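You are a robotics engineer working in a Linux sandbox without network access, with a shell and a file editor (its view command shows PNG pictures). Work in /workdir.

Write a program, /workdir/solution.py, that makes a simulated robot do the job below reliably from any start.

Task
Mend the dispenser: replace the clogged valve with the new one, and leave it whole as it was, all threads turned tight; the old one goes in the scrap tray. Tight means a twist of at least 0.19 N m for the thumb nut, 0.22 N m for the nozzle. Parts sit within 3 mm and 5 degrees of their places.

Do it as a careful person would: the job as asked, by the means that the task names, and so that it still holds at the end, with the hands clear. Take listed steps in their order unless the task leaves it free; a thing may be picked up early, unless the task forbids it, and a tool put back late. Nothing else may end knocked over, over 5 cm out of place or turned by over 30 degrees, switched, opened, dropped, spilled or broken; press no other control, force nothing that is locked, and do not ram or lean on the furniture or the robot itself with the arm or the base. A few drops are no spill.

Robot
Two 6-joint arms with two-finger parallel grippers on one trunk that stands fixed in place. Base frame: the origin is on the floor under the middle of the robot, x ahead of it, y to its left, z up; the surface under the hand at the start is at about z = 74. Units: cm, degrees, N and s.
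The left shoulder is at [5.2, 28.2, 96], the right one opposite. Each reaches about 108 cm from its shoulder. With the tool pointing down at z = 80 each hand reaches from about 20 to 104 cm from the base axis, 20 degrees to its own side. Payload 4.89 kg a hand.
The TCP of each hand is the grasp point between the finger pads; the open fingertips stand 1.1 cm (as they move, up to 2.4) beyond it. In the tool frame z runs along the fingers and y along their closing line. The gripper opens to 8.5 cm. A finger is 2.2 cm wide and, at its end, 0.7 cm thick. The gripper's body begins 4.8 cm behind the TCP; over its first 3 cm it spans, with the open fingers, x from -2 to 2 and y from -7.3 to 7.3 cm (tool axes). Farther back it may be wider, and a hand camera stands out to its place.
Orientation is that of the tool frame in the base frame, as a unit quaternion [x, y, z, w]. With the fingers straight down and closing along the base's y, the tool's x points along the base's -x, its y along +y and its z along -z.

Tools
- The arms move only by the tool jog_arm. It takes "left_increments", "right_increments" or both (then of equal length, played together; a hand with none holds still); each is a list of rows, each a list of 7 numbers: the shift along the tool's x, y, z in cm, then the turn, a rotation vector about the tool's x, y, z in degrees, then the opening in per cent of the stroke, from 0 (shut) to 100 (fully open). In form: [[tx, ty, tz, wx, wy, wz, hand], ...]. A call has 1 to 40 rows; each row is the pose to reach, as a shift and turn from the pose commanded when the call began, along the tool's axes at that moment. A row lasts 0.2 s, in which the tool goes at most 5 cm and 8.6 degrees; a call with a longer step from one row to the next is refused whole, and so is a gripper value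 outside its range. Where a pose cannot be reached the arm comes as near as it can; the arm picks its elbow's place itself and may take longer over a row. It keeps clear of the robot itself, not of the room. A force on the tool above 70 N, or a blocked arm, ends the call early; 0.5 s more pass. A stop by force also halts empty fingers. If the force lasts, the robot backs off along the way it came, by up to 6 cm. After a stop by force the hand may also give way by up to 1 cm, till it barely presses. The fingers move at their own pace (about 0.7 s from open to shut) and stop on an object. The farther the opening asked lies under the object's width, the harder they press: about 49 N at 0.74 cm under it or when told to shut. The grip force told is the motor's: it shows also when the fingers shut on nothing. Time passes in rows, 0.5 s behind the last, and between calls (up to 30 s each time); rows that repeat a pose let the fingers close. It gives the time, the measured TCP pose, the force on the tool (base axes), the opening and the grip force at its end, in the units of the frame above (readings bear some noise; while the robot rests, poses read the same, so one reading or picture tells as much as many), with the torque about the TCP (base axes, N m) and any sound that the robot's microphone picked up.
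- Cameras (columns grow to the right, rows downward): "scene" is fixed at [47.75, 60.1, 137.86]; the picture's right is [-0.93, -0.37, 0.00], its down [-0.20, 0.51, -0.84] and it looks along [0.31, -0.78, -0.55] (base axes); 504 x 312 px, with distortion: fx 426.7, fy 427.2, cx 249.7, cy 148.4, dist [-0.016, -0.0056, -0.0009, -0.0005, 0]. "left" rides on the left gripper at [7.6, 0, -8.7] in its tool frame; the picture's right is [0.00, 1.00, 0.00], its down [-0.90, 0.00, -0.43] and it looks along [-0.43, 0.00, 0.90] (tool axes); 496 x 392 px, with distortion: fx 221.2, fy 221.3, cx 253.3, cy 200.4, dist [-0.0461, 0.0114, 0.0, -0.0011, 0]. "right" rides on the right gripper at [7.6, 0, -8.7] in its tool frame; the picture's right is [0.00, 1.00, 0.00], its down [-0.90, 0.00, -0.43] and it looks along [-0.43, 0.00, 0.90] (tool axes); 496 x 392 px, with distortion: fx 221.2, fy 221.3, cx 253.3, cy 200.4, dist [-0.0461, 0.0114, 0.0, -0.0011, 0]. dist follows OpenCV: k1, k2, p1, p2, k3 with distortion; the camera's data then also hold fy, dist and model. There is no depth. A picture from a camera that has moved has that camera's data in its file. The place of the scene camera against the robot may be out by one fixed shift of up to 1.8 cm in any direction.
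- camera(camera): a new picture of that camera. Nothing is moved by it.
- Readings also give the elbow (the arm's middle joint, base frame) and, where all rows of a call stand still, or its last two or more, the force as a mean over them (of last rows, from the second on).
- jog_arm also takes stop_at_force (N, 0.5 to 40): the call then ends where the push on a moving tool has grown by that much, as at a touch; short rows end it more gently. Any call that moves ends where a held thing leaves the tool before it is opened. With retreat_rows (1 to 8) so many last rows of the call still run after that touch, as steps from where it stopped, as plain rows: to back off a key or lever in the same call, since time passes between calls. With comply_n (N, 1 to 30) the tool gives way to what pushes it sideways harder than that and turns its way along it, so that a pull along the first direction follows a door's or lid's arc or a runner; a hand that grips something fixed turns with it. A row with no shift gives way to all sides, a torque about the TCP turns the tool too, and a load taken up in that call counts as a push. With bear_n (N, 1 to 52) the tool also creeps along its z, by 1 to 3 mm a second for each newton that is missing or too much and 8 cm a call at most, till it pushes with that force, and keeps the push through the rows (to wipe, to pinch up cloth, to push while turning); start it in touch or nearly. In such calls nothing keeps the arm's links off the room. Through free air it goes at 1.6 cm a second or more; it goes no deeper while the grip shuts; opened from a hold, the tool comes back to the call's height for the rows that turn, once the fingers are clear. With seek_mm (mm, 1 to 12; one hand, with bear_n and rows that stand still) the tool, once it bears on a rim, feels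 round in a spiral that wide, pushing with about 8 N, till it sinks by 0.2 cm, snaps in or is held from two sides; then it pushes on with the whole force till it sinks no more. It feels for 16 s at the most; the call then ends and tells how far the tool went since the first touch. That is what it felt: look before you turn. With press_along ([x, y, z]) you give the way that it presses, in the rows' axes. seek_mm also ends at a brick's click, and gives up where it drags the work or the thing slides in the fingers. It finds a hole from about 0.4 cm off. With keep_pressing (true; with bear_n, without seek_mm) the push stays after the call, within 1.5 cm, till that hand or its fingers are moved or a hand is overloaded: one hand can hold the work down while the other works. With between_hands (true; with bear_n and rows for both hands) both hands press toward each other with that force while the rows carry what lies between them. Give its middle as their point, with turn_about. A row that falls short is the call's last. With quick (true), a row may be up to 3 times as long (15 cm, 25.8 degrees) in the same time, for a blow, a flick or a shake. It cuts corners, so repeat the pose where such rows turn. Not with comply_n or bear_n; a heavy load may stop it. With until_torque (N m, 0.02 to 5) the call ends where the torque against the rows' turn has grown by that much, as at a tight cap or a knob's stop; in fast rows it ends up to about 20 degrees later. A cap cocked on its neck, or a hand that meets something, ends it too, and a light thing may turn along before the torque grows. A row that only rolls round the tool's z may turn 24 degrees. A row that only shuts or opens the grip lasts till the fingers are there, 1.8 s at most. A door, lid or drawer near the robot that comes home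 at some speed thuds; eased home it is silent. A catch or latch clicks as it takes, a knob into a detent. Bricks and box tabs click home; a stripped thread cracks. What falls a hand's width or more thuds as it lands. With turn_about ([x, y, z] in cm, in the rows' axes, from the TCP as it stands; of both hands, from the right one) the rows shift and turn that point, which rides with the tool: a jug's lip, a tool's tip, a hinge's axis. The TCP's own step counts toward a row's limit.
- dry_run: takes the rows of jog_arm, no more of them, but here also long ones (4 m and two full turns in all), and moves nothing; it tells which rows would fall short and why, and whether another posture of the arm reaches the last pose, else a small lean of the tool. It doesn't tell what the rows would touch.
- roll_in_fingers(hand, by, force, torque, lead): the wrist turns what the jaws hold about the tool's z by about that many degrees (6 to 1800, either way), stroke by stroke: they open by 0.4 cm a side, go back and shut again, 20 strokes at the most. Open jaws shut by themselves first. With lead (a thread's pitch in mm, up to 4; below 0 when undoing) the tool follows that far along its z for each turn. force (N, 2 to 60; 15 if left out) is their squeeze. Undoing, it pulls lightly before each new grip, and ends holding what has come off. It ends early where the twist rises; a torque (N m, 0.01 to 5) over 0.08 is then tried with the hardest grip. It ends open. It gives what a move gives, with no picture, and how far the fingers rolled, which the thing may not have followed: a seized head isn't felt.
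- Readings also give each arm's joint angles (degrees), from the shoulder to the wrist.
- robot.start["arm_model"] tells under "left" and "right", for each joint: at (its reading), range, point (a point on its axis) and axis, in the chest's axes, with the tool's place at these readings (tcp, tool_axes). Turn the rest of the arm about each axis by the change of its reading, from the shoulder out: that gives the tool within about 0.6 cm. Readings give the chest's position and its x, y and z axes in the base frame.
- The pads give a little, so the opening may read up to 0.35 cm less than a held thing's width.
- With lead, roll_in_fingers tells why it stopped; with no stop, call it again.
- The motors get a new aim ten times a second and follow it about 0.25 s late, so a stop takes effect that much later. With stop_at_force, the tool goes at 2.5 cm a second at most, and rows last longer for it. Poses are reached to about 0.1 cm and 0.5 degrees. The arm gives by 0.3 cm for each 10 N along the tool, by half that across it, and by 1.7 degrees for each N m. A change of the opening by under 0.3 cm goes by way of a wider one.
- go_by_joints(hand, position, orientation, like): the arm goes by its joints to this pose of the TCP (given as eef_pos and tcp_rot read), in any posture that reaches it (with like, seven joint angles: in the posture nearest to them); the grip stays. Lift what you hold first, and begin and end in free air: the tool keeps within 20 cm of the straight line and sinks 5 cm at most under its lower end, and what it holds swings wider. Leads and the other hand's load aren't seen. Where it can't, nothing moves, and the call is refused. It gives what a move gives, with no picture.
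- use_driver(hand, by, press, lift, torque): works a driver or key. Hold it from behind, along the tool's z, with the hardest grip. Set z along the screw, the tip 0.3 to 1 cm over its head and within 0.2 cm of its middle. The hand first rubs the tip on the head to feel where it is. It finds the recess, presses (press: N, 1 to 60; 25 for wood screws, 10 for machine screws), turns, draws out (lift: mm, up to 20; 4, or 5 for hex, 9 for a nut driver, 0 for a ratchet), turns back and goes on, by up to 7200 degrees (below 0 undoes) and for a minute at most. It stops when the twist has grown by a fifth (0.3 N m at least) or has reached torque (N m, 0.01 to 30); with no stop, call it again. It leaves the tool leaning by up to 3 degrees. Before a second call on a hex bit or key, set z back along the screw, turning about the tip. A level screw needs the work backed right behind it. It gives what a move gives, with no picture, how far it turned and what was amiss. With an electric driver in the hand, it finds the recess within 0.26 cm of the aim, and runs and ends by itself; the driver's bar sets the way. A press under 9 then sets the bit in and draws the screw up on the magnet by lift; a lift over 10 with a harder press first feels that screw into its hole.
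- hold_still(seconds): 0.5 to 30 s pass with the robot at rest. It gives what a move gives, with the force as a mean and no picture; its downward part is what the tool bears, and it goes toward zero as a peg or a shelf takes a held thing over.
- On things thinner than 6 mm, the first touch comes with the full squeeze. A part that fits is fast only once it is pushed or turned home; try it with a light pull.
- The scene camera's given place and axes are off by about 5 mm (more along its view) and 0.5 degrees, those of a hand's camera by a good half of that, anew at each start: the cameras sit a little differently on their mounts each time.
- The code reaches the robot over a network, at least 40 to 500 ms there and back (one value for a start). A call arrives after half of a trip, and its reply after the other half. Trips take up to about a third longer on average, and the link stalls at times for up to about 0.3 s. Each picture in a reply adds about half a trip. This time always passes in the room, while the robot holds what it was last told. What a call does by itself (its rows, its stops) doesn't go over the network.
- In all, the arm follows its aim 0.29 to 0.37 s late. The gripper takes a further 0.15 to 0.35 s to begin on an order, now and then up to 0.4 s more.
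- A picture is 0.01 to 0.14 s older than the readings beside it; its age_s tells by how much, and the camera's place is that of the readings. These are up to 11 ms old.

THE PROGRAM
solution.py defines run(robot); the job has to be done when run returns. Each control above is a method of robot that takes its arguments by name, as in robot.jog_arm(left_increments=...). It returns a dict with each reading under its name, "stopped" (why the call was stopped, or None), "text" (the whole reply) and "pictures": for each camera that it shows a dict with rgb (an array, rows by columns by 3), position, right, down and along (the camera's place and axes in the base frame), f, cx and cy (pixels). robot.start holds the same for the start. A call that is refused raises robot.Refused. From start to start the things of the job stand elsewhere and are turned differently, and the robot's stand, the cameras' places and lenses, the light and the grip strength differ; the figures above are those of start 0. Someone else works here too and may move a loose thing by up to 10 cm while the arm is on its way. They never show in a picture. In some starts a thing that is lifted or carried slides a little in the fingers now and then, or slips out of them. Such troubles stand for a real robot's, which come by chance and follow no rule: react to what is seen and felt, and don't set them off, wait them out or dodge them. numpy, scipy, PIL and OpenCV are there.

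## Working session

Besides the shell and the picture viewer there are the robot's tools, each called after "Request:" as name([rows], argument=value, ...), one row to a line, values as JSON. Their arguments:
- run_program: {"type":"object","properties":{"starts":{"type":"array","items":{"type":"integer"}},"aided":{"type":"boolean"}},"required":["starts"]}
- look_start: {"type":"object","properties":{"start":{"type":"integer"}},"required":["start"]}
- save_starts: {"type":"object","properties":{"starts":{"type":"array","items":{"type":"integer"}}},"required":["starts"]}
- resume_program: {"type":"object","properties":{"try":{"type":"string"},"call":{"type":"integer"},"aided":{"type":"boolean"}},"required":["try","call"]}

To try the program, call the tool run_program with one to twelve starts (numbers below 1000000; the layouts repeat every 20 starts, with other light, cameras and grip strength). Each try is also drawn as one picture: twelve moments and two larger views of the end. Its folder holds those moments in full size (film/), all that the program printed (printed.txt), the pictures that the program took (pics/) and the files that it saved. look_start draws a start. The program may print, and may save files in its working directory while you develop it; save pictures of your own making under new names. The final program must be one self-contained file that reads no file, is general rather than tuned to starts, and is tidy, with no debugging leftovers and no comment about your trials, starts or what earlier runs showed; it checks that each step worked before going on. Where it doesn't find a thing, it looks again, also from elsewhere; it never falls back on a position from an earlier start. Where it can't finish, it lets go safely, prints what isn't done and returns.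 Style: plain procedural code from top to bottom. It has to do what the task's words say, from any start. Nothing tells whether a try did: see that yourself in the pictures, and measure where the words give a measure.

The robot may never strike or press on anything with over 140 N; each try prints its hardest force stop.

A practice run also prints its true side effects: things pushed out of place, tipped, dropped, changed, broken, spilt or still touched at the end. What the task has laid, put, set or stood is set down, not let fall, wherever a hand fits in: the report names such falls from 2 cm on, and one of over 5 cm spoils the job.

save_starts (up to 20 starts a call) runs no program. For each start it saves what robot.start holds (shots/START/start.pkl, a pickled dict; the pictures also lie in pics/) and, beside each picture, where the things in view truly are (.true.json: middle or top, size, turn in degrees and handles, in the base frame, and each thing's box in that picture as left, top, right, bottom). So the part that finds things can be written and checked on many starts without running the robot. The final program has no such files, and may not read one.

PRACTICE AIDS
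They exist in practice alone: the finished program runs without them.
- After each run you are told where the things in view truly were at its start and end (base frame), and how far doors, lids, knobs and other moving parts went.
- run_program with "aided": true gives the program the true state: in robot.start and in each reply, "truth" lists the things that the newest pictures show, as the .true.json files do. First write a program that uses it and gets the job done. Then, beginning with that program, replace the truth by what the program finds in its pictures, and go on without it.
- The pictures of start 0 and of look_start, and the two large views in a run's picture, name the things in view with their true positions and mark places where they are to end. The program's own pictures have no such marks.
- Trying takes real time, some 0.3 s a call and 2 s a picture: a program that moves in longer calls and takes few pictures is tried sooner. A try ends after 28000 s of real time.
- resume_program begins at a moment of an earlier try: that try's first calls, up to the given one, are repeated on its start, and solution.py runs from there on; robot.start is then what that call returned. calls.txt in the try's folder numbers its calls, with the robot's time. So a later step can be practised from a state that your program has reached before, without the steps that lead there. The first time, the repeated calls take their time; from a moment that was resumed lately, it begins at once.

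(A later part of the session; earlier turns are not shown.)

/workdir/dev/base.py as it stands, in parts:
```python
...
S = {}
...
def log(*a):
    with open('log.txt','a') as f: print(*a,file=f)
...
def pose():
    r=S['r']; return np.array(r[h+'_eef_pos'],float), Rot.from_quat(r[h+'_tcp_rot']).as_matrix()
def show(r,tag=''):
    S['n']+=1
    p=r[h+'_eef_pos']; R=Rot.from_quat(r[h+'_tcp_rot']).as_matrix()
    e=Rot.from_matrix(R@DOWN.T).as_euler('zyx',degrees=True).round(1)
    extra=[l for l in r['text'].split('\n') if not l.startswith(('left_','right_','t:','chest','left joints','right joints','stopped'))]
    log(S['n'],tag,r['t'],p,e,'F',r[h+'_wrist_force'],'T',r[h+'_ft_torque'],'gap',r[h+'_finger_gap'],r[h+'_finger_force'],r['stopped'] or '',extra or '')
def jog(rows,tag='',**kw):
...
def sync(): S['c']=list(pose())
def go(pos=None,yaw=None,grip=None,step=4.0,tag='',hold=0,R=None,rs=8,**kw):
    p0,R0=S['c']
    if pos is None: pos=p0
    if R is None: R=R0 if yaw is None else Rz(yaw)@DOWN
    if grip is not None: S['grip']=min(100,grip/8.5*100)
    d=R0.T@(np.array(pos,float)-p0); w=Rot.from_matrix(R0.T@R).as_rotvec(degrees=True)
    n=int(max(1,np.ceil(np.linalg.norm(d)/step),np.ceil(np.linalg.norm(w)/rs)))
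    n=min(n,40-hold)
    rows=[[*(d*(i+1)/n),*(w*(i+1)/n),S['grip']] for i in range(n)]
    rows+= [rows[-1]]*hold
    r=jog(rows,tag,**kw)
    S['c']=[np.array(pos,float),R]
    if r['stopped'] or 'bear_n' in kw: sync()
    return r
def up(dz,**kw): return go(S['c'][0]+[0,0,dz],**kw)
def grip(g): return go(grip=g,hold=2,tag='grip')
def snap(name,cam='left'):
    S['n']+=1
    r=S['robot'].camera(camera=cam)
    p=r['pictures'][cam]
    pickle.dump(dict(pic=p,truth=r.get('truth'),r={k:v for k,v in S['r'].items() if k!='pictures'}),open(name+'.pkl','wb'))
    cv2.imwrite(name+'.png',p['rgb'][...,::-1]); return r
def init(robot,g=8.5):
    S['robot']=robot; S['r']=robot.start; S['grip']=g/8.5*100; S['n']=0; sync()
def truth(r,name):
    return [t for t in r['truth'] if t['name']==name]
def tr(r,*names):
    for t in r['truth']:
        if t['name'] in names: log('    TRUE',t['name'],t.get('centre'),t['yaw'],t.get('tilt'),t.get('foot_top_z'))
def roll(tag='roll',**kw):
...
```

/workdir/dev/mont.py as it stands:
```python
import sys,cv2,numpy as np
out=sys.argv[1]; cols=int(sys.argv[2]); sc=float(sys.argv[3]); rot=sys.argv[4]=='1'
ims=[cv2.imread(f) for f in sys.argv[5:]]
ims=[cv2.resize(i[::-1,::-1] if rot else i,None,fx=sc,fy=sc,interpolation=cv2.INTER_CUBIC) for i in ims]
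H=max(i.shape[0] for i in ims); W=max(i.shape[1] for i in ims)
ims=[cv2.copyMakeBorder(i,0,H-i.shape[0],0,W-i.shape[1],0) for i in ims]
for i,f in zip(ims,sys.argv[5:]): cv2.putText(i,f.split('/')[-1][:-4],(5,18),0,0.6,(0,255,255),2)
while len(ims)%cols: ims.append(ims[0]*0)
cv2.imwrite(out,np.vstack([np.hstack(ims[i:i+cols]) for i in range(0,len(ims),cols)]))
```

```bash
cd /workdir; d=$(ls -d runs/* | tail -1); cat $d/log.txt | cut -c1-200; cd $d;  python3 ../../dev/mont.py ../../pics/v1.png 3 1.2 1 t3.png t4.png t5.png p0.png p1.png
```

```text
1  264.1 [58.04, 11.34, 85.26] [ 1.299e+02 -2.000e-01  1.000e-01] F [-0.6, 0.0, 0.5] T [-0.01, 0.03, 0.02] gap 3.83 0.1  
2 stroke 272.5 [58.03, 11.39, 85.38] [ 1.453e+02 -1.000e-01 -1.000e-01] F [3.1, 1.6, 0.5] T [-0.03, 0.02, -0.05] gap 2.52 19.3  
    TRUE thumb nut [58.0, 11.4, 83.6] 7.0 0 [82.8, 84.3]
    TRUE thumb nut [58.0, -1.4, 83.1] -90.0 0 [82.4, 83.9]
3 pull 274.3 [58.03, 11.39, 85.38] [ 1.454e+02 -1.000e-01 -1.000e-01] F [5.9, -0.2, -6.8] T [0.0, -0.06, -0.03] gap 2.52 19.3  
    TRUE thumb nut [58.0, 11.4, 83.6] 7.0 0 [82.8, 84.3]
    TRUE thumb nut [58.0, -1.4, 83.1] -90.0 0 [82.4, 83.9]
4  275.4 [58.03, 11.39, 85.37] [ 1.454e+02 -1.000e-01 -0.000e+00] F [6.1, 2.6, -0.4] T [0.02, -0.01, -0.01] gap 2.52 19.1  
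5 stroke 284.5 [57.97, 11.44, 85.5] [1.451e+02 1.000e-01 1.000e-01] F [0.8, 0.9, 0.7] T [-0.01, 0.02, -0.01] gap 2.57 23.3  
    TRUE thumb nut [58.0, 11.4, 83.7] -24.0 0 [82.9, 84.4]
    TRUE thumb nut [58.0, -1.4, 83.1] -90.0 0 [82.4, 83.9]
6 pull 286.4 [57.97, 11.43, 85.5] [145.1   0.2   0.2] F [-1.3, 2.2, -7.4] T [-0.02, -0.01, 0.0] gap 2.57 21.4  
    TRUE thumb nut [58.0, 11.4, 83.7] -24.0 0 [82.9, 84.4]
    TRUE thumb nut [58.0, -1.4, 83.1] -90.0 0 [82.4, 83.9]
7  287.5 [57.97, 11.43, 85.5] [1.451e+02 1.000e-01 1.000e-01] F [-2.1, 3.4, 0.6] T [0.01, 0.06, 0.0] gap 2.57 22.2  
8 stroke 296.8 [57.96, 11.4, 85.57] [145.4  -0.2  -0.2] F [3.4, 1.4, 0.4] T [0.05, -0.06, 0.01] gap 2.57 22.2  
    TRUE thumb nut [58.0, 11.4, 83.7] -56.0 0 [83.0, 84.5]
    TRUE thumb nut [58.0, -1.4, 83.1] -90.0 0 [82.4, 83.9]
9 pull 298.5 [57.97, 11.39, 85.82] [ 1.453e+02  1.000e-01 -2.000e-01] F [0.2, 0.4, -0.8] T [-0.02, 0.03, 0.01] gap 2.57 21.8  
    TRUE thumb nut [58.0, 11.4, 84.0] -56.0 0 [83.2, 84.7]
    TRUE thumb nut [58.0, -1.4, 83.1] -90.0 0 [82.4, 83.9]
10  301.2 [57.93, 11.43, 87.76] [ 1.452e+02  1.000e-01 -2.000e-01] F [0.0, 0.3, -1.9] T [0.0, 0.0, -0.02] gap 2.57 21.7  
    TRUE thumb nut [57.9, 11.4, 85.9] -56.0 0 [85.2, 86.7]
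    TRUE thumb nut [58.0, -1.4, 83.1] -90.0 0 [82.4, 83.9]
11  302.4 [58.07, 11.38, 91.87] [ 1.453e+02  1.000e-01 -2.000e-01] F [0.7, -0.4, -0.4] T [-0.02, 0.01, 0.03] gap 2.57 22.5  
12  304.8 [58.0, 11.34, 91.86] [ 0.3  0.1 -0. ] F [-0.2, -0.1, -1.2] T [-0.01, 0.01, -0.01] gap 2.57 22.2  
14  307.1 [45.01, 4.98, 91.99] [-0.2  0.1  0. ] F [-0.1, 0.3, -0.7] T [0.0, -0.02, -0.03] gap 2.57 22.2  
15  308.8 [45.0, 4.9, 77.93] [-0.2  0.1  0. ] F [-0.4, 0.5, 0.0] T [0.01, 0.03, -0.04] gap 2.57 21.8  
16 set 311.3 [44.99, 4.98, 76.56] [-0.2  0.1  0. ] F [0.2, 0.3, 0.1] T [0.0, 0.0, 0.03] gap 2.57 22.1 stopped in row 8 (left hand): the force on the tool changed by as much as was asked; the commanded
    TRUE thumb nut [45.0, 5.0, 74.8] 159.0 0 [74.0, 75.5]
    TRUE thumb nut [58.0, -1.4, 83.1] -90.0 0 [82.4, 83.9]
17 grip 313.3 [44.98, 4.98, 76.56] [-0.2  0.1  0. ] F [-0.1, -0.5, 0.2] T [0.02, 0.01, 0.04] gap 4.37 0.1  
18  314.9 [45.1, 5.18, 84.71] [-0.2  0.1 -0.1] F [-0.3, -1.6, 0.0] T [0.01, 0.01, -0.02] gap 4.37 0.1  
    TRUE thumb nut [45.0, 5.0, 74.7] 159.0 0 [74.0, 75.5]
    TRUE thumb nut [58.0, -1.4, 83.1] -90.0 0 [82.4, 83.9]
20  316.7 [45.12, 5.22, 91.96] [-0.2  0.1 -0.1] F [0.6, 0.0, 0.0] T [-0.02, 0.01, -0.03] gap 4.37 0.1  
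21  318.5 [57.76, -1.13, 92.02] [-0.2  0.3  0.1] F [0.3, -0.9, -1.3] T [0.01, 0.02, -0.01] gap 4.03 0.0  
22  322.2 [58.0, -1.28, 85.03] [-0.2  0.1  0. ] F [0.1, 0.2, 0.0] T [-0.01, 0.0, 0.0] gap 4.03 0.0  
23 stroke 330.1 [57.99, -1.36, 85.12] [1.347e+02 1.000e-01 0.000e+00] F [0.3, -0.3, 0.4] T [0.02, 0.01, -0.03] gap 2.51 22.1  
    TRUE thumb nut [45.0, 5.0, 74.7] 159.0 0 [74.0, 75.5]
    TRUE thumb nut [58.0, -1.4, 83.2] -122.0 0 [82.5, 84.0]
24 pull 331.9 [57.99, -1.36, 85.12] [1.347e+02 1.000e-01 0.000e+00] F [0.3, -0.4, -5.5] T [0.06, -0.02, -0.02] gap 2.51 22.5  
    TRUE thumb nut [45.0, 5.0, 74.7] 159.0 0 [74.0, 75.5]
    TRUE thumb nut [58.0, -1.4, 83.2] -122.0 0 [82.5, 84.0]
25  333.2 [57.99, -1.36, 85.12] [1.347e+02 1.000e-01 0.000e+00] F [-0.8, 1.0, -0.5] T [0.09, 0.01, 0.01] gap 2.51 22.3  
26 stroke 342.1 [58.0, -1.38, 85.18] [ 1.348e+02 -1.000e-01  1.000e-01] F [1.9, -3.5, -0.5] T [0.03, 0.04, -0.02] gap 2.51 22.8  
    TRUE thumb nut [45.0, 5.0, 74.7] 159.0 0 [74.0, 75.5]
    TRUE thumb nut [58.0, -1.4, 83.3] -154.0 0 [82.6, 84.1]
27 pull 343.9 [58.0, -1.38, 85.18] [ 1.347e+02 -1.000e-01 -0.000e+00] F [0.3, -0.6, -8.1] T [-0.03, 0.01, 0.01] gap 2.51 22.0  
    TRUE thumb nut [45.0, 5.0, 74.7] 159.0 0 [74.0, 75.5]
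    TRUE thumb nut [58.0, -1.4, 83.3] -154.0 0 [82.6, 84.1]
28  345.1 [58.0, -1.38, 85.18] [ 1.347e+02 -1.000e-01 -0.000e+00] F [1.4, -3.0, -0.5] T [0.02, 0.01, 0.01] gap 2.51 22.1  
29 stroke 353.9 [57.99, -1.37, 85.3] [134.6   0.   -0. ] F [1.3, -3.2, 0.5] T [0.01, 0.02, -0.03] gap 2.56 21.8  
    TRUE thumb nut [45.0, 5.0, 74.7] 159.0 0 [74.0, 75.5]
    TRUE thumb nut [58.0, -1.4, 83.4] 174.0 0 [82.7, 84.2]
30 pull 355.8 [57.99, -1.36, 85.3] [ 1.35e+02 -1.00e-01 -0.00e+00] F [1.9, -3.4, -3.9] T [0.0, -0.04, -0.04] gap 2.56 22.1  
    TRUE thumb nut [45.0, 5.0, 74.7] 159.0 0 [74.0, 75.5]
    TRUE thumb nut [58.0, -1.4, 83.4] 174.0 0 [82.7, 84.2]
31  356.9 [57.99, -1.36, 85.3] [ 1.35e+02 -1.00e-01  1.00e-01] F [2.2, -3.0, -0.8] T [-0.05, -0.05, -0.06] gap 2.56 22.1  
32 stroke 365.6 [57.98, -1.34, 85.43] [1.341e+02 1.000e-01 0.000e+00] F [-1.0, -0.6, 3.2] T [0.01, -0.03, -0.02] gap 2.56 22.5  
    TRUE thumb nut [45.0, 5.0, 74.7] 159.0 0 [74.0, 75.5]
    TRUE thumb nut [58.0, -1.4, 83.5] 143.0 0 [82.8, 84.3]
33 pull 367.4 [57.98, -1.34, 85.43] [1.342e+02 1.000e-01 0.000e+00] F [0.7, 0.5, -6.3] T [-0.02, 0.01, -0.02] gap 2.56 22.0  
    TRUE thumb nut [45.0, 5.0, 74.7] 159.0 0 [74.0, 75.5]
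    TRUE thumb nut [58.0, -1.4, 83.5] 143.0 0 [82.8, 84.3]
34  368.6 [57.99, -1.34, 85.43] [134.2   0.2   0.2] F [-2.7, 3.9, 1.3] T [0.02, 0.07, -0.01] gap 2.56 21.9  
35 stroke 377.8 [58.0, -1.36, 85.45] [1.346e+02 1.000e-01 0.000e+00] F [-0.2, 0.0, -0.1] T [0.01, 0.0, -0.02] gap 2.56 21.5  
    TRUE thumb nut [45.0, 5.0, 74.7] 159.0 0 [74.0, 75.5]
    TRUE thumb nut [58.0, -1.4, 83.6] 111.0 0 [82.8, 84.4]
36 pull 379.6 [58.0, -1.36, 85.45] [1.347e+02 1.000e-01 0.000e+00] F [0.7, -1.3, -8.9] T [0.02, -0.04, 0.0] gap 2.56 22.3  
    TRUE thumb nut [45.0, 5.0, 74.7] 159.0 0 [74.0, 75.5]
    TRUE thumb nut [58.0, -1.4, 83.6] 111.0 0 [82.9, 84.4]
37  380.8 [58.0, -1.36, 85.45] [1.346e+02 1.000e-01 0.000e+00] F [-0.7, 0.5, -2.3] T [0.0, 0.02, 0.0] gap 2.56 22.6  
38 stroke 389.6 [58.0, -1.36, 85.48] [ 1.35e+02  0.00e+00 -1.00e-01] F [1.5, -2.7, -0.6] T [-0.04, -0.02, -0.01] gap 2.58 23.3  
    TRUE thumb nut [45.0, 5.0, 74.7] 159.0 0 [74.0, 75.5]
    TRUE thumb nut [58.0, -1.4, 83.7] 79.0 0 [82.9, 84.4]
39 pull 391.4 [57.99, -1.37, 85.52] [ 1.349e+02  1.000e-01 -1.000e-01] F [0.6, 0.0, -7.0] T [-0.02, -0.04, 0.02] gap 2.58 23.1  
    TRUE thumb nut [45.0, 5.0, 74.7] 159.0 0 [74.0, 75.5]
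    TRUE thumb nut [58.0, -1.4, 83.7] 79.0 0 [82.9, 84.4]
40  392.6 [57.99, -1.37, 85.51] [ 1.349e+02  1.000e-01 -1.000e-01] F [-1.7, 0.5, -1.0] T [0.06, 0.0, -0.02] gap 2.58 22.8  
41 stroke 401.3 [57.98, -1.35, 85.69] [ 1.346e+02  0.000e+00 -1.000e-01] F [-0.7, 0.1, -0.9] T [0.02, 0.02, -0.02] gap 2.58 22.6  
    TRUE thumb nut [45.0, 5.0, 74.7] 159.0 0 [74.0, 75.5]
    TRUE thumb nut [58.0, -1.3, 83.8] 48.0 0 [83.0, 84.6]
42 pull 403.0 [58.01, -1.4, 85.95] [ 1.345e+02  0.000e+00 -1.000e-01] F [-0.6, -0.1, -0.1] T [-0.01, 0.01, 0.04] gap 2.58 23.2  
    TRUE thumb nut [45.0, 5.0, 74.7] 159.0 0 [74.0, 75.5]
    TRUE thumb nut [58.0, -1.4, 84.0] 48.0 0 [83.3, 84.8]
43  405.8 [58.05, -1.28, 87.99] [ 1.345e+02  0.000e+00 -1.000e-01] F [-0.5, -0.4, 0.5] T [0.01, 0.0, 0.01] gap 2.58 23.3  
    TRUE thumb nut [45.0, 5.0, 74.7] 159.0 0 [74.0, 75.5]
    TRUE thumb nut [58.1, -1.3, 86.1] 48.0 0 [85.3, 86.9]
44  407.2 [57.97, -1.35, 91.75] [1.345e+02 1.000e-01 0.000e+00] F [-0.8, -0.4, -0.8] T [0.01, -0.05, -0.02] gap 2.58 23.5  
45  409.5 [57.96, -1.35, 91.93] [ 0.2  0.  -0. ] F [0.6, -0.2, 0.8] T [0.03, -0.03, 0.01] gap 2.58 23.3  
47  412.1 [44.95, 12.08, 91.98] [ 0.3 -0.1  0. ] F [-0.2, -0.2, -0.8] T [-0.01, 0.0, 0.01] gap 2.58 23.1  
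48  413.8 [44.93, 11.98, 78.09] [ 0.3 -0.1  0. ] F [-0.9, -0.3, -0.7] T [-0.02, -0.02, 0.01] gap 2.58 23.0  
49 set 416.3 [44.94, 12.03, 76.65] [ 0.3  0.  -0. ] F [0.1, 0.3, -0.4] T [-0.03, -0.04, 0.01] gap 2.58 23.3 stopped in row 8 (left hand): the force on the tool changed by as much as was asked; the com
    TRUE thumb nut [45.0, 5.0, 74.7] 159.0 0 [74.0, 75.5]
    TRUE thumb nut [44.9, 12.0, 74.8] -87.0 0 [74.0, 75.5]
50 grip 418.5 [44.93, 12.04, 76.66] [ 0.3  0.  -0. ] F [-0.4, 0.0, -0.4] T [0.0, 0.01, 0.01] gap 4.28 0.1  
51  420.1 [44.89, 12.02, 84.51] [ 0.3 -0.1  0. ] F [-0.4, -0.4, 0.4] T [0.0, -0.01, -0.01] gap 4.28 0.0  
52  421.7 [45.08, 12.06, 94.94] [ 0.3 -0.1  0. ] F [0.0, -0.5, -0.5] T [-0.01, 0.03, 0.01] gap 4.28 0.1  
53  423.4 [57.9, 4.89, 91.82] [0.3 0.2 0.2] F [0.1, 0.1, 0.3] T [-0.02, 0.01, 0.03] gap 8.51 0.1  
55  425.7 [57.97, 4.97, 91.93] [89.8  0.2  0. ] F [0.3, 0.3, 0.0] T [0.02, 0.01, 0.03] gap 8.51 0.0  
```

View /workdir/pics/v1.png

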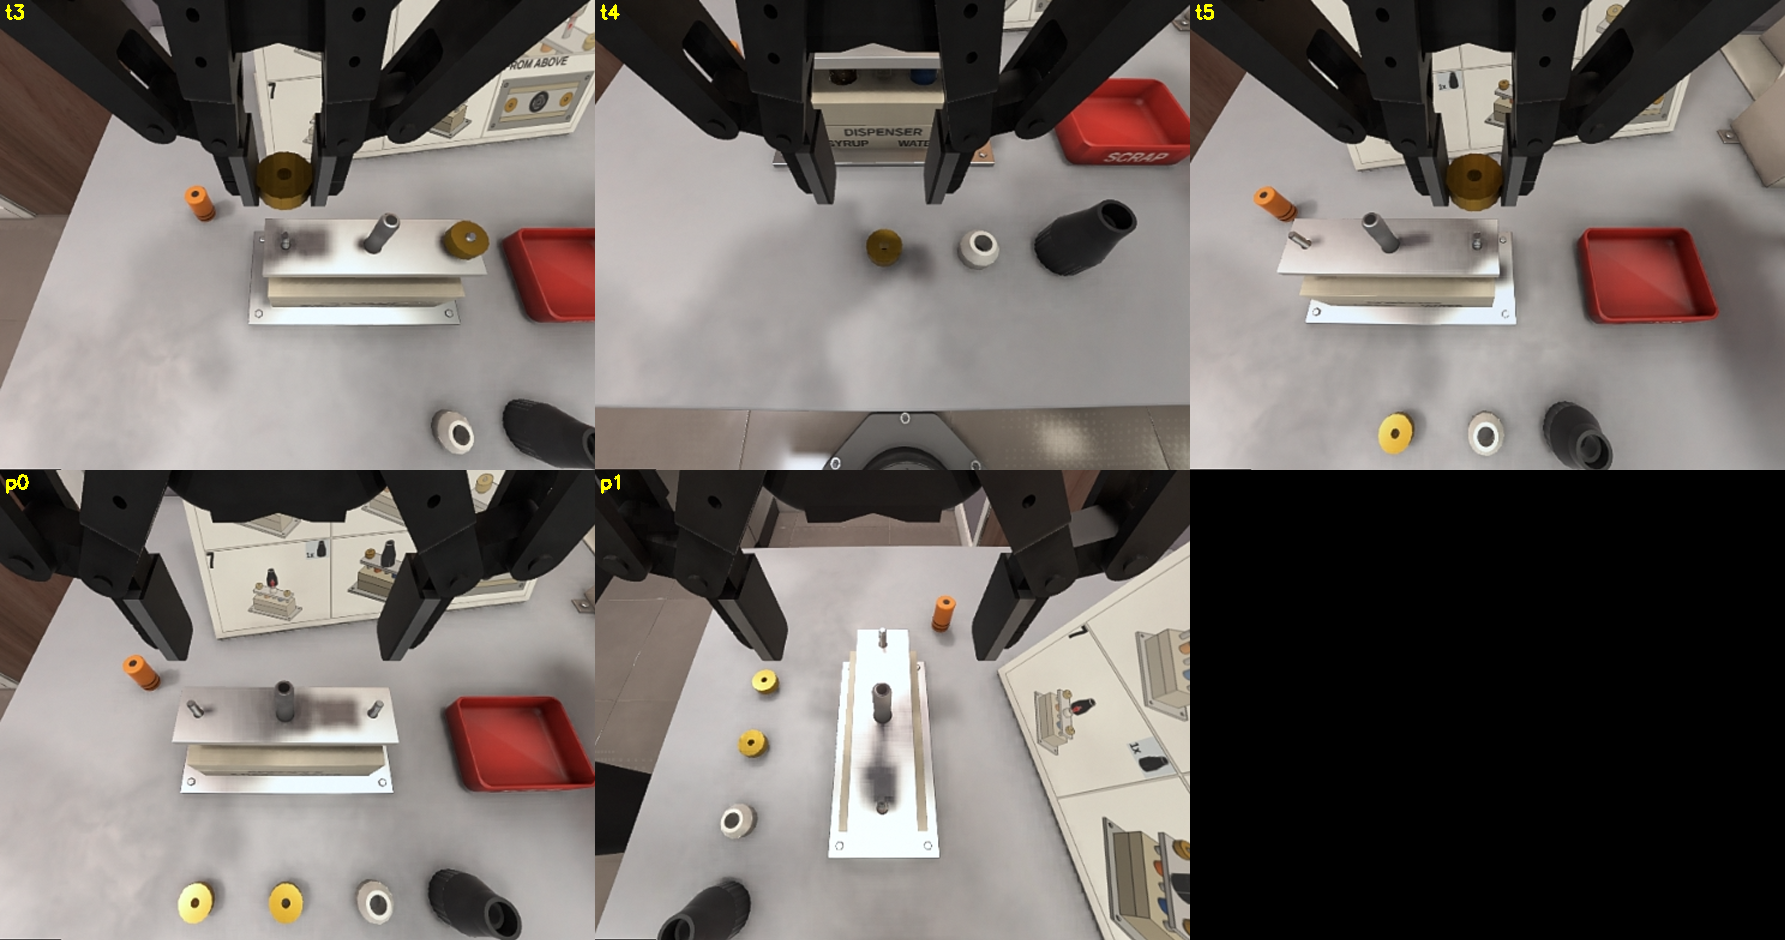

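```bash
cd /workdir; sed -i 's/^DOWN = /np.set_printoptions(suppress=True)\nDOWN = /' dev/base.py; python3 - <<'EOF'
s=open('/workdir/dev/base.py').read()
s=s.replace("""    if r['stopped'] or 'bear_n' in kw: sync()
    return r
def up""","""    if r['stopped'] or 'bear_n' in kw:
        pm=pose()[0]; dd=np.array(pos,float)-p0
        if np.linalg.norm(dd)>1e-6 and 'bear_n' not in kw: S['c'][0]=p0+dd*np.dot(pm-p0,dd)/np.dot(dd,dd)
        else: S['c'][0]=pm
    return r
def fine(pos,tol=.04,n=3):
    for k in range(n):
        e=np.array(pos,float)-pose()[0]
        if np.abs(e[:2]).max()<tol: break
        go(S['c'][0]+e,tag='fine')
    S['c'][0]=np.array(pos,float)
def up""")
s=s.replace("r['stopped'] or ''","(r['stopped'] or '')[:70]")
s=s.replace("""        if t['name'] in names: log('    TRUE',t['name'],t.get('centre'),t['yaw'],t.get('tilt'),t.get('foot_top_z'))""","""        if t['name'] in names and np.hypot(*(np.array(t['centre'])-pose()[0])[:2])<4.5: log('    TRUE',t['name'],t.get('centre'),t['yaw'],t.get('tilt'),t.get('foot_top_z'))""")
open('/workdir/dev/base.py','w').write(s)
EOF
cat > dev/e7.py <<'EOF'
def run(robot):
    init(robot,8.5)
    D=np.array([58,5,0.])
    go(D+[0,0,92],90,grip=6); fine(D+[0,0,92]); go(D+[0,0,83.9],step=2,stop_at_force=5); grip(3.6); r=snap('p2'); tr(r,'clamp plate')
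    r=up(2.5,step=.5,stop_at_force=10); tr(r,'clamp plate'); r=up(4,step=.5,stop_at_force=10); tr(r,'clamp plate'); snap('p3')
    up(2); P=D+[-13,20,0]
    go(P+[0,0,92]); go(P+[0,0,78]); r=go(P+[0,0,75],step=.25,stop_at_force=3,tag='set'); tr(r,'clamp plate')
    grip(6); up(6); r=snap('p4'); tr(r,'clamp plate'); go(yaw=0,grip=8.5,rs=23); snap('p5'); go(P+[3,0,92]); snap('p6')
    for g in [8.5,6,4.4,2.6,0]:
        go(D+[-2,24,78],grip=g,hold=3); go(D+[-2,24,74],step=.25,stop_at_force=3,tag='tip')
    go(D+[-2,24,95],grip=8.5); go(D+[0,0,92]); snap('b0'); go(D+[5,3.2,92]); snap('b1')
    V=D+[0,3.2,0]
    go(V+[0,0,92],90,grip=3.6); fine(V+[0,0,92]); go(V+[0,0,82.2],step=2,stop_at_force=5); grip(1.4); r=snap('v0'); tr(r,'clogged valve')
    for k in range(6): r=up(.5,step=.25,stop_at_force=35); tr(r,'clogged valve')
    up(6); snap('v1')
EOF
cat dev/base.py dev/e7.py > solution.py; tail -2 runs/007_start15/calls.txt
```

```text
100 425.7 s jog_arm
101 426.1 s camera
```

Request:
resume_program(try="runs/007_start15", call=100, aided=true)

```text
start 15: the program ran to its end; ended at 512 s after 50 calls; force stops 0; side effects: dh clogged is still touched; picture: runs/008_start15/film.png
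truly, at the start (base frame, cm): new valve middle [65.1, 20.6, 76.1], turned -40.0 degrees; clamp plate middle [58.0, 5.0, 82.0], turned -90.0 degrees; thumb nut middle [58.0, 11.4, 83.1], turned -90.0 degrees; thumb nut middle [58.0, -1.4, 83.1], turned -90.0 degrees; nozzle middle [58.0, 5.0, 85.3], turned -90.0 degrees; scrap top [57.8, -17.3, 74.4], turned -90.0 degrees; yellow plug middle [61.0, -38.1, 74.9], turned 0.0 degrees; red plug middle [54.5, -38.1, 74.9], turned 0.0 degrees; scrap tray middle [57.8, -17.3, 75.4], turned -90.0 degrees; brown plug middle [48.0, -38.1, 74.9], turned 0.0 degrees; green plug middle [41.5, -38.1, 74.9], turned 0.0 degrees; leaflet middle [84.0, -5.4, 87.3], turned -81.0 degrees
truly, at the end (base frame, cm): water valve middle [58.0, 1.8, 79.5], turned -90.0 degrees; new valve middle [65.1, 20.6, 76.1], turned -40.0 degrees; clamp plate middle [45.1, 25.1, 74.4], turned -90.0 degrees; diffuser middle [44.9, -2.1, 74.9], turned -91.0 degrees; thumb nut middle [45.0, 5.0, 74.7], turned 160.0 degrees; thumb nut middle [44.9, 12.0, 74.7], turned -87.0 degrees; nozzle middle [45.0, -8.8, 76.9], turned -81.0 degrees; clogged valve middle [57.9, 8.4, 88.5], turned -90.0 degrees; scrap top [57.8, -17.3, 74.4], turned -90.0 degrees; leaflet middle [84.0, -5.4, 87.3], turned -81.0 degrees; scrap tray middle [57.8, -17.3, 75.4], turned -90.0 degrees; yellow plug middle [61.0, -38.1, 74.9], turned 0.0 degrees; red plug middle [54.5, -38.1, 74.9], turned 0.0 degrees; brown plug middle [48.0, -38.1, 74.9], turned 0.0 degrees; green plug middle [41.5, -38.1, 74.9], turned 0.0 degrees
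```

```bash
cd /workdir; d=$(ls -d runs/* | tail -1); cat $d/log.txt | cut -c1-140; cd $d;  python3 ../../dev/mont.py ../../pics/v1.png 3 1.2 1 p2.png p3.png p4.png p5.png p6.png b0.png b1.png v0.png v1.png; tail -1 calls.txt
```

```text
1  425.1 [58.06, 5.0, 92.0] [89.6 -0.1 -0.2] F [-0.3, 0.4, 0.7] T [-0.04, 0.0, -0.01] gap 6.03 0.1  
2 fine 426.4 [57.93, 4.99, 92.0] [89.6 -0.1 -0.2] F [0.4, -0.4, -0.5] T [-0.03, -0.03, -0.01] gap 6.03 0.0  
3 fine 427.5 [58.01, 5.05, 92.01] [89.6 -0.1 -0.2] F [-0.3, 0.5, 0.0] T [0.01, 0.0, 0.01] gap 6.03 0.0  
4 fine 428.7 [57.99, 5.03, 92.01] [89.6 -0.1 -0.2] F [-0.1, 0.0, -0.2] T [-0.03, 0.01, -0.01] gap 6.03 0.1  
5  432.9 [58.04, 4.96, 83.97] [89.6 -0.1 -0.2] F [0.5, -0.4, 0.6] T [0.02, 0.02, -0.02] gap 6.03 0.2  
6 grip 435.5 [58.03, 4.97, 83.98] [89.6  0.  -0.3] F [0.1, -0.1, 0.4] T [-0.04, 0.02, 0.0] gap 4.46 36.1  
    TRUE clamp plate [58.0, 5.0, 82.0] -90.0 0 [81.6, 82.4]
8  438.1 [58.04, 4.91, 86.46] [89.6 -0.1 -0.2] F [-0.4, -1.0, -1.5] T [0.04, 0.01, -0.01] gap 4.46 36.5  
    TRUE clamp plate [58.0, 5.0, 84.5] -90.0 0 [84.1, 84.9]
9  440.7 [58.06, 4.98, 90.5] [89.6 -0.1 -0.2] F [0.7, -0.4, -1.7] T [-0.02, -0.01, 0.0] gap 4.46 36.0  
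    TRUE clamp plate [58.1, 5.0, 88.5] -90.0 0 [88.1, 88.9]
11  442.3 [58.0, 5.01, 92.54] [89.6  0.  -0.3] F [0.0, 0.0, -2.0] T [0.01, -0.03, 0.0] gap 4.46 36.3  
12  444.5 [45.19, 24.87, 92.1] [89.6 -0.1 -0.2] F [0.1, -0.5, -1.6] T [-0.02, -0.02, 0.0] gap 4.46 36.5  
13  446.3 [45.12, 24.89, 78.44] [89.6 -0.1 -0.2] F [0.0, -0.4, -2.3] T [0.0, 0.04, -0.04] gap 4.46 36.5  
14 set 448.9 [45.09, 25.0, 76.39] [89.6  0.  -0.2] F [0.1, -0.3, -0.4] T [0.12, 0.05, 0.0] gap 4.46 36.3 stopped in row 9 (left hand): the f
    TRUE clamp plate [45.1, 25.1, 74.4] -90.0 0 [74.0, 74.8]
15 grip 451.1 [45.08, 25.0, 76.39] [89.6  0.  -0.2] F [0.6, 0.2, 0.1] T [0.0, -0.03, -0.01] gap 6.09 0.0  
16  452.5 [45.07, 25.0, 82.41] [89.6 -0.1 -0.2] F [-0.7, 0.2, -0.1] T [0.0, 0.0, 0.03] gap 6.09 0.1  
    TRUE clamp plate [45.1, 25.1, 74.4] -90.0 0 [74.0, 74.8]
18  454.8 [45.12, 24.96, 82.35] [-0.3  0.2 -0.1] F [0.5, 0.1, 0.7] T [-0.03, -0.01, -0.02] gap 8.52 0.1  
20  456.9 [48.08, 24.93, 91.98] [-0.2  0.  -0.1] F [-0.7, -0.2, 0.3] T [-0.01, -0.01, 0.0] gap 8.52 0.1  
22  460.0 [56.13, 28.87, 78.06] [-0.2  0.  -0.1] F [0.9, 0.4, 0.2] T [0.01, 0.01, -0.02] gap 8.52 0.1  
23 tip 463.6 [56.16, 28.86, 75.07] [-0.2  0.  -0. ] F [-0.3, -0.3, 1.1] T [0.06, -0.01, 0.0] gap 8.52 0.2 stopped in row 14 (left hand): the
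24  465.3 [56.11, 28.88, 77.9] [-0.2  0.  -0.1] F [-0.4, -0.1, 0.2] T [0.01, -0.03, -0.05] gap 6.04 0.0  
25 tip 468.3 [56.13, 28.86, 75.86] [-0.2  0.  -0. ] F [0.8, -0.7, 0.4] T [0.02, 0.01, 0.0] gap 6.04 0.0 stopped in row 11 (left hand): the f
26  470.1 [56.12, 28.86, 78.04] [-0.2  0.  -0. ] F [0.1, 0.3, 0.0] T [0.01, 0.0, 0.02] gap 4.43 0.0  
27 tip 472.9 [56.08, 28.99, 76.19] [-0.2  0.  -0. ] F [0.1, 0.1, 0.3] T [0.05, -0.01, -0.04] gap 4.43 0.5 stopped in row 10 (left hand): the
28  474.7 [56.07, 29.01, 77.99] [-0.2  0.  -0. ] F [1.2, 0.0, 0.6] T [0.01, 0.0, 0.02] gap 2.63 0.0  
29 tip 477.4 [56.08, 28.86, 76.39] [-0.2  0.  -0. ] F [-0.4, 0.5, 0.5] T [0.04, 0.02, -0.01] gap 2.63 0.2 stopped in row 9 (left hand): the 
30  479.1 [56.02, 28.89, 77.94] [-0.2  0.  -0. ] F [-0.1, 0.7, 0.5] T [0.05, 0.03, 0.01] gap 0.0 33.6  
31 tip 481.7 [56.04, 28.94, 76.39] [-0.2  0.  -0. ] F [-0.5, -0.3, 1.2] T [0.0, 0.02, -0.02] gap 0.0 32.9 stopped in row 9 (left hand): the 
32  483.7 [55.95, 29.09, 95.26] [-0.2 -0.1 -0.3] F [-0.9, -0.1, 0.7] T [-0.02, 0.01, 0.02] gap 8.52 0.0  
33  486.1 [57.98, 4.94, 92.07] [-0.3  0.  -0.1] F [0.3, -0.7, 0.3] T [0.04, 0.01, -0.02] gap 8.52 0.0  
35  487.9 [62.94, 8.12, 92.08] [-0.3  0.1 -0.3] F [0.8, -0.4, -0.4] T [-0.01, -0.01, -0.01] gap 8.52 0.0  
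37  491.9 [58.07, 8.18, 92.02] [89.7 -0.3 -0.2] F [0.5, 0.2, 0.2] T [-0.01, -0.01, -0.03] gap 3.61 0.0  
38 fine 493.1 [58.02, 8.15, 92.03] [89.6 -0.3 -0.2] F [0.6, -0.9, -0.1] T [-0.02, -0.03, 0.0] gap 3.61 0.0  
39 fine 494.3 [57.97, 8.23, 92.03] [89.6 -0.3 -0.2] F [0.8, -0.5, -0.4] T [0.02, 0.0, -0.04] gap 3.61 0.1  
40  499.2 [57.96, 8.1, 82.19] [89.6 -0.3 -0.2] F [0.5, -0.1, -0.2] T [0.0, 0.02, 0.01] gap 3.61 0.1  
41 grip 501.4 [57.95, 8.1, 82.2] [89.6 -0.3 -0.2] F [0.0, 0.8, 0.2] T [0.01, 0.03, 0.01] gap 2.18 27.6  
    TRUE clogged valve [58.0, 8.2, 79.5] -90.0 0 [77.4, 81.6]
43  503.2 [57.94, 8.13, 82.66] [89.7 -0.4 -0.2] F [1.5, -0.8, -1.2] T [-0.05, -0.03, -0.02] gap 2.18 27.3  
    TRUE clogged valve [58.0, 8.3, 80.0] -90.0 0 [77.9, 82.0]
44  504.7 [57.94, 8.13, 83.17] [89.6 -0.2 -0.2] F [-0.4, -0.4, -0.8] T [-0.01, -0.03, -0.03] gap 2.18 27.7  
    TRUE clogged valve [58.0, 8.3, 80.5] -90.0 0 [78.4, 82.6]
45  506.1 [57.96, 8.09, 83.74] [89.7 -0.5 -0.2] F [2.6, 0.2, 0.5] T [0.01, -0.09, -0.02] gap 2.18 27.6  
    TRUE clogged valve [57.9, 8.2, 81.0] -90.0 0 [79.0, 83.1]
46  507.4 [57.91, 8.12, 84.29] [89.6 -0.3 -0.2] F [0.7, 0.9, 0.2] T [0.01, 0.03, 0.0] gap 2.18 27.3  
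    TRUE clogged valve [57.9, 8.3, 81.6] -90.0 0 [79.5, 83.7]
47  508.8 [57.93, 8.12, 84.73] [89.6 -0.3 -0.2] F [0.8, -0.2, -0.9] T [0.02, 0.02, 0.0] gap 2.18 27.4  
    TRUE clogged valve [57.9, 8.3, 82.0] -90.0 0 [79.9, 84.1]
48  510.2 [58.0, 8.16, 85.22] [89.6 -0.3 -0.2] F [0.8, -0.8, 0.1] T [0.02, 0.0, -0.02] gap 2.18 27.5  
    TRUE clogged valve [58.0, 8.3, 82.5] -90.0 0 [80.4, 84.6]
49  511.8 [57.92, 8.22, 91.22] [89.6  0.1 -0.1] F [-0.1, -0.3, -0.6] T [0.0, 0.0, 0.01] gap 2.18 27.6  
150 512.1 s camera
```

View /workdir/pics/v1.png

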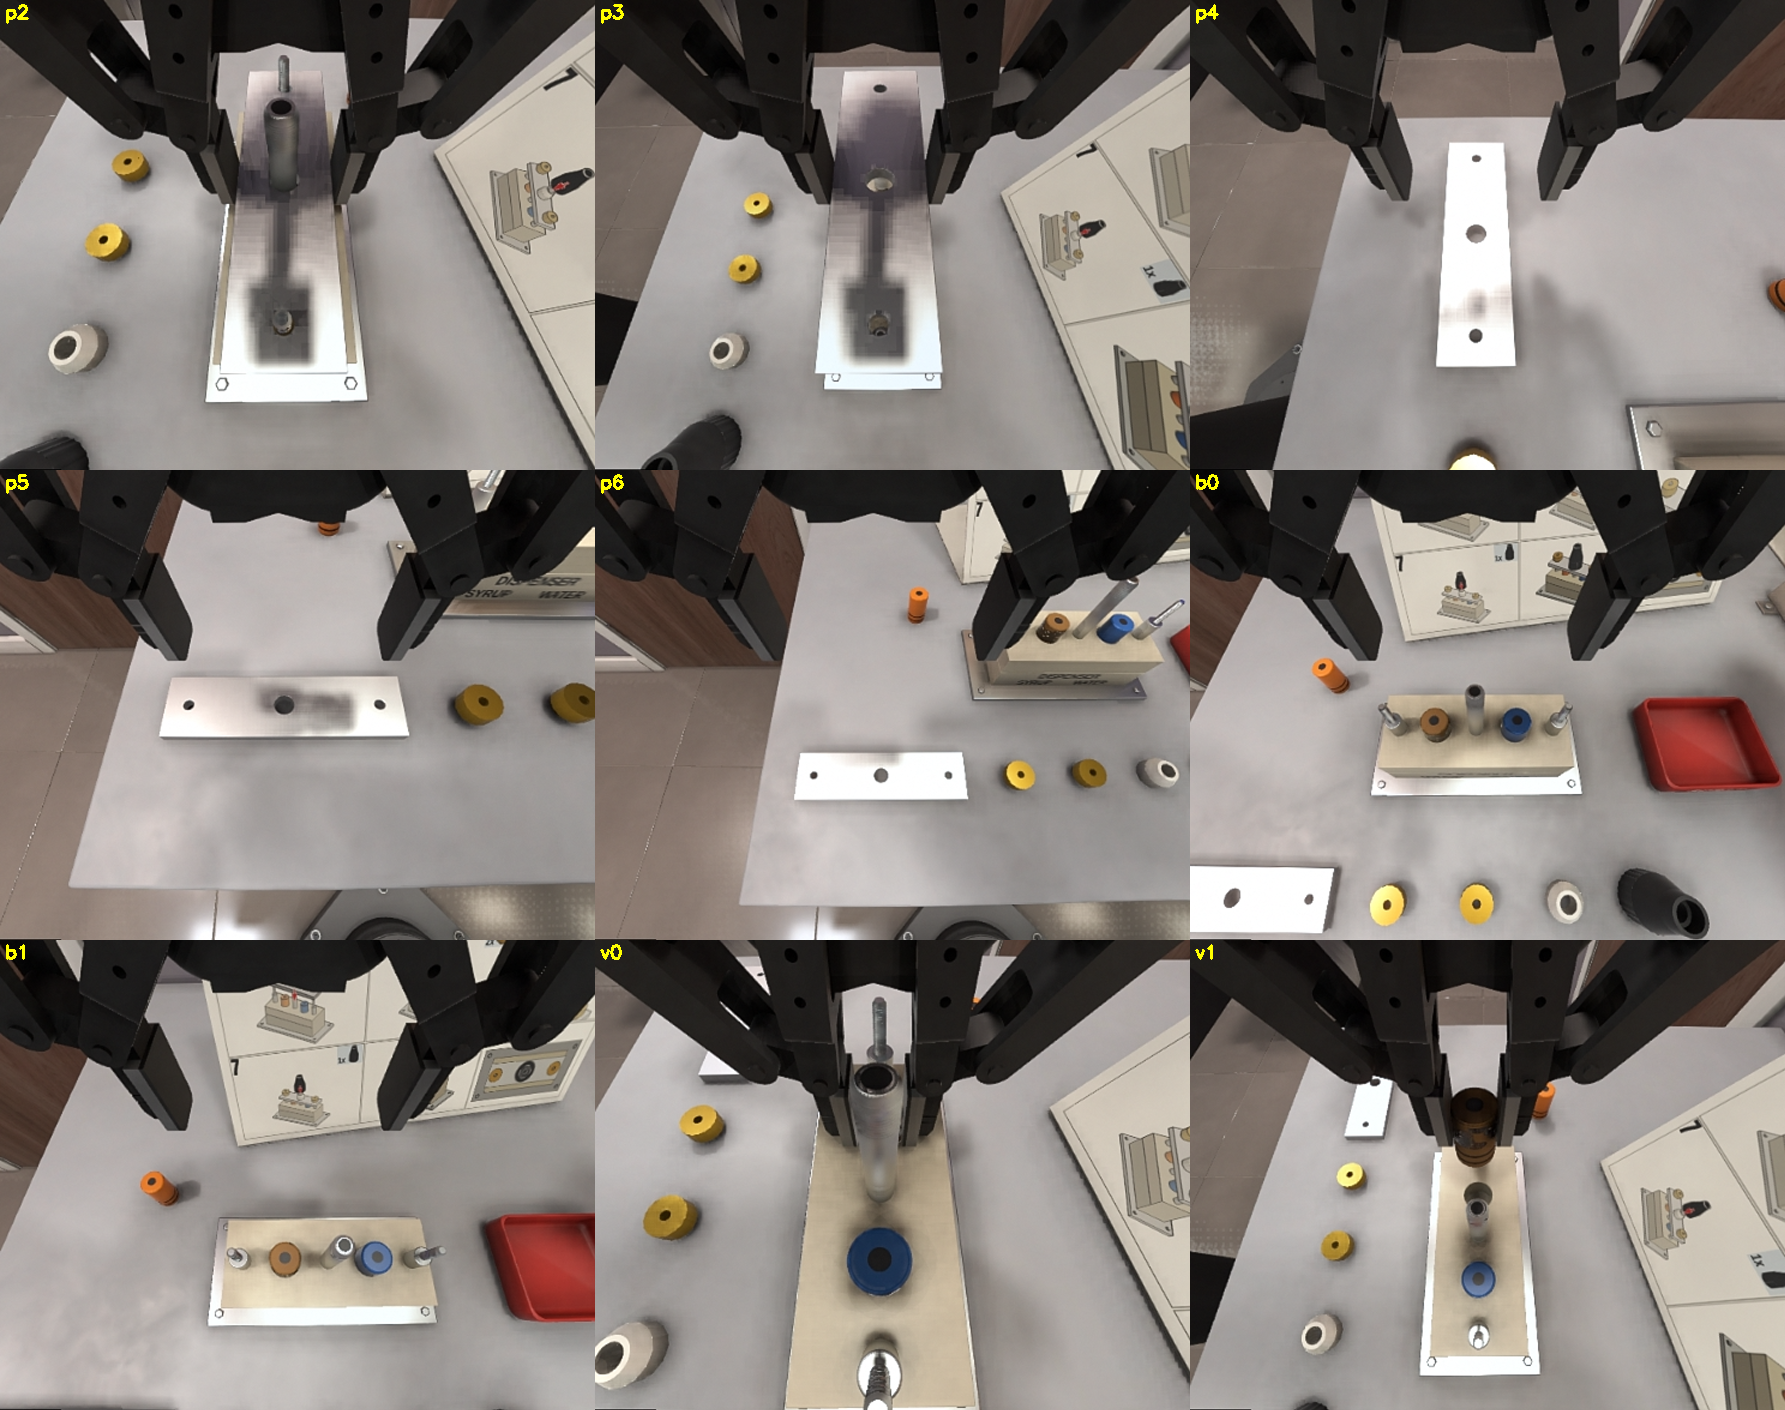

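```bash
cd /workdir; cat >> dev/base.py <<'EOF'
def where(name,near=None):
    r=snap('w'); T=[np.array(t['centre']) for t in truth(r,name)]
    p=pose()[0] if near is None else near
    return min(T,key=lambda c:np.hypot(*(c-p)[:2]))
def at(P,z): return np.array([P[0],P[1],z])
def pick(name,P,z,w,yaw=0):
    go(at(P,93)); go(at(P,84),yaw,grip=w+2); P=where(name); go(at(P,z+4)); fine(at(P,z+4)); go(at(P,z),step=2); r=grip(w-.8); tr(r,name); go(at(P,93))
EOF
cat > dev/e8.py <<'EOF'
def run(robot):
    init(robot,1.4)
    D=np.array([58,5,0.])
    T=np.array([57.8,-17.3,0])
    up(2); go(at(T,93),0); go(at(T,81)); r=go(at(T,77),step=.25,stop_at_force=3,tag='set'); tr(r,'clogged valve'); grip(3.6); up(8); r=snap('s0');  tr(r,'clogged valve'); go(at(T,94))
    pick('new valve',[65.1,20.6],78.8,2.2,90)
    V=D+[0,3.2,0]
    go(at(V,93)); snap('v2')
    for off in [.3,.2,.1]:
        go(at(V,85.2)+[off,0,0]); fine(at(V,85.2)+[off,0,0]); r=go(at(V,81)+[off,0,0],step=.25,stop_at_force=5,tag='ins%s'%off); tr(r,'new valve')
    grip(3.6); r=go(at(V,93)); tr(r,'new valve')
    pick('clamp plate',[45.1,25.1],76.4,4.4,90)
    go(at(D,93)); snap('p7')
    for off in [(0,.3),(0,.2),(0,.1),(.2,0),(.1,0),(0,0)]:
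        o=np.array([*off,0])
        go(at(D,89.6)+o); fine(at(D,89.6)+o); r=go(at(D,83)+o,step=.25,stop_at_force=5,tag='ins%s'%(off,)); tr(r,'clamp plate')
    grip(6); r=go(at(D,93)); tr(r,'clamp plate')
    pick('thumb nut',[45,12],76.6,2.6,0)
    N=D+[0,6.4,0]
    go(at(N,93))
    for off in [.3,.2,.1,0]:
        go(at(N,87.6)+[off,0,0]); fine(at(N,87.6)+[off,0,0]); r=go(at(N,84)+[off,0,0],step=.25,stop_at_force=5,tag='ins%s'%off); tr(r,'thumb nut')
    snap('t6')
EOF
cat dev/base.py dev/e8.py > solution.py
```

```text
(no output)
```

Request:
resume_program(try="runs/008_start15", call=149, aided=true)

```text
start 15: the program ran to its end; ended at 694 s after 97 calls; force stops 0; side effects: dh nut1 is still touched; picture: runs/009_start15/film.png
truly, at the start (base frame, cm): new valve middle [65.1, 20.6, 76.1], turned -40.0 degrees; clamp plate middle [58.0, 5.0, 82.0], turned -90.0 degrees; thumb nut middle [58.0, 11.4, 83.1], turned -90.0 degrees; thumb nut middle [58.0, -1.4, 83.1], turned -90.0 degrees; nozzle middle [58.0, 5.0, 85.3], turned -90.0 degrees; scrap top [57.8, -17.3, 74.4], turned -90.0 degrees; yellow plug middle [61.0, -38.1, 74.9], turned 0.0 degrees; red plug middle [54.5, -38.1, 74.9], turned 0.0 degrees; scrap tray middle [57.8, -17.3, 75.4], turned -90.0 degrees; brown plug middle [48.0, -38.1, 74.9], turned 0.0 degrees; green plug middle [41.5, -38.1, 74.9], turned 0.0 degrees; leaflet middle [84.0, -5.4, 87.3], turned -81.0 degrees
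truly, at the end (base frame, cm): water valve middle [58.0, 1.8, 79.5], turned -90.0 degrees; new valve middle [58.1, 8.2, 79.5], turned -40.0 degrees; clamp plate middle [47.5, 25.3, 74.4], turned -90.0 degrees; diffuser middle [44.9, -2.1, 74.9], turned -91.0 degrees; thumb nut middle [45.0, 5.0, 74.7], turned 160.0 degrees; thumb nut middle [57.9, 11.4, 84.7], turned -86.0 degrees; nozzle middle [45.0, -8.8, 76.9], turned -81.0 degrees; clogged valve middle [57.8, -17.3, 76.5], turned -180.0 degrees; scrap top [57.8, -17.3, 74.4], turned -90.0 degrees; leaflet middle [84.0, -5.4, 87.3], turned -81.0 degrees; scrap tray middle [57.8, -17.3, 75.4], turned -90.0 degrees; yellow plug middle [61.0, -38.1, 74.9], turned 0.0 degrees; red plug middle [54.5, -38.1, 74.9], turned 0.0 degrees; brown plug middle [48.0, -38.1, 74.9], turned 0.0 degrees; green plug middle [41.5, -38.1, 74.9], turned 0.0 degrees
```

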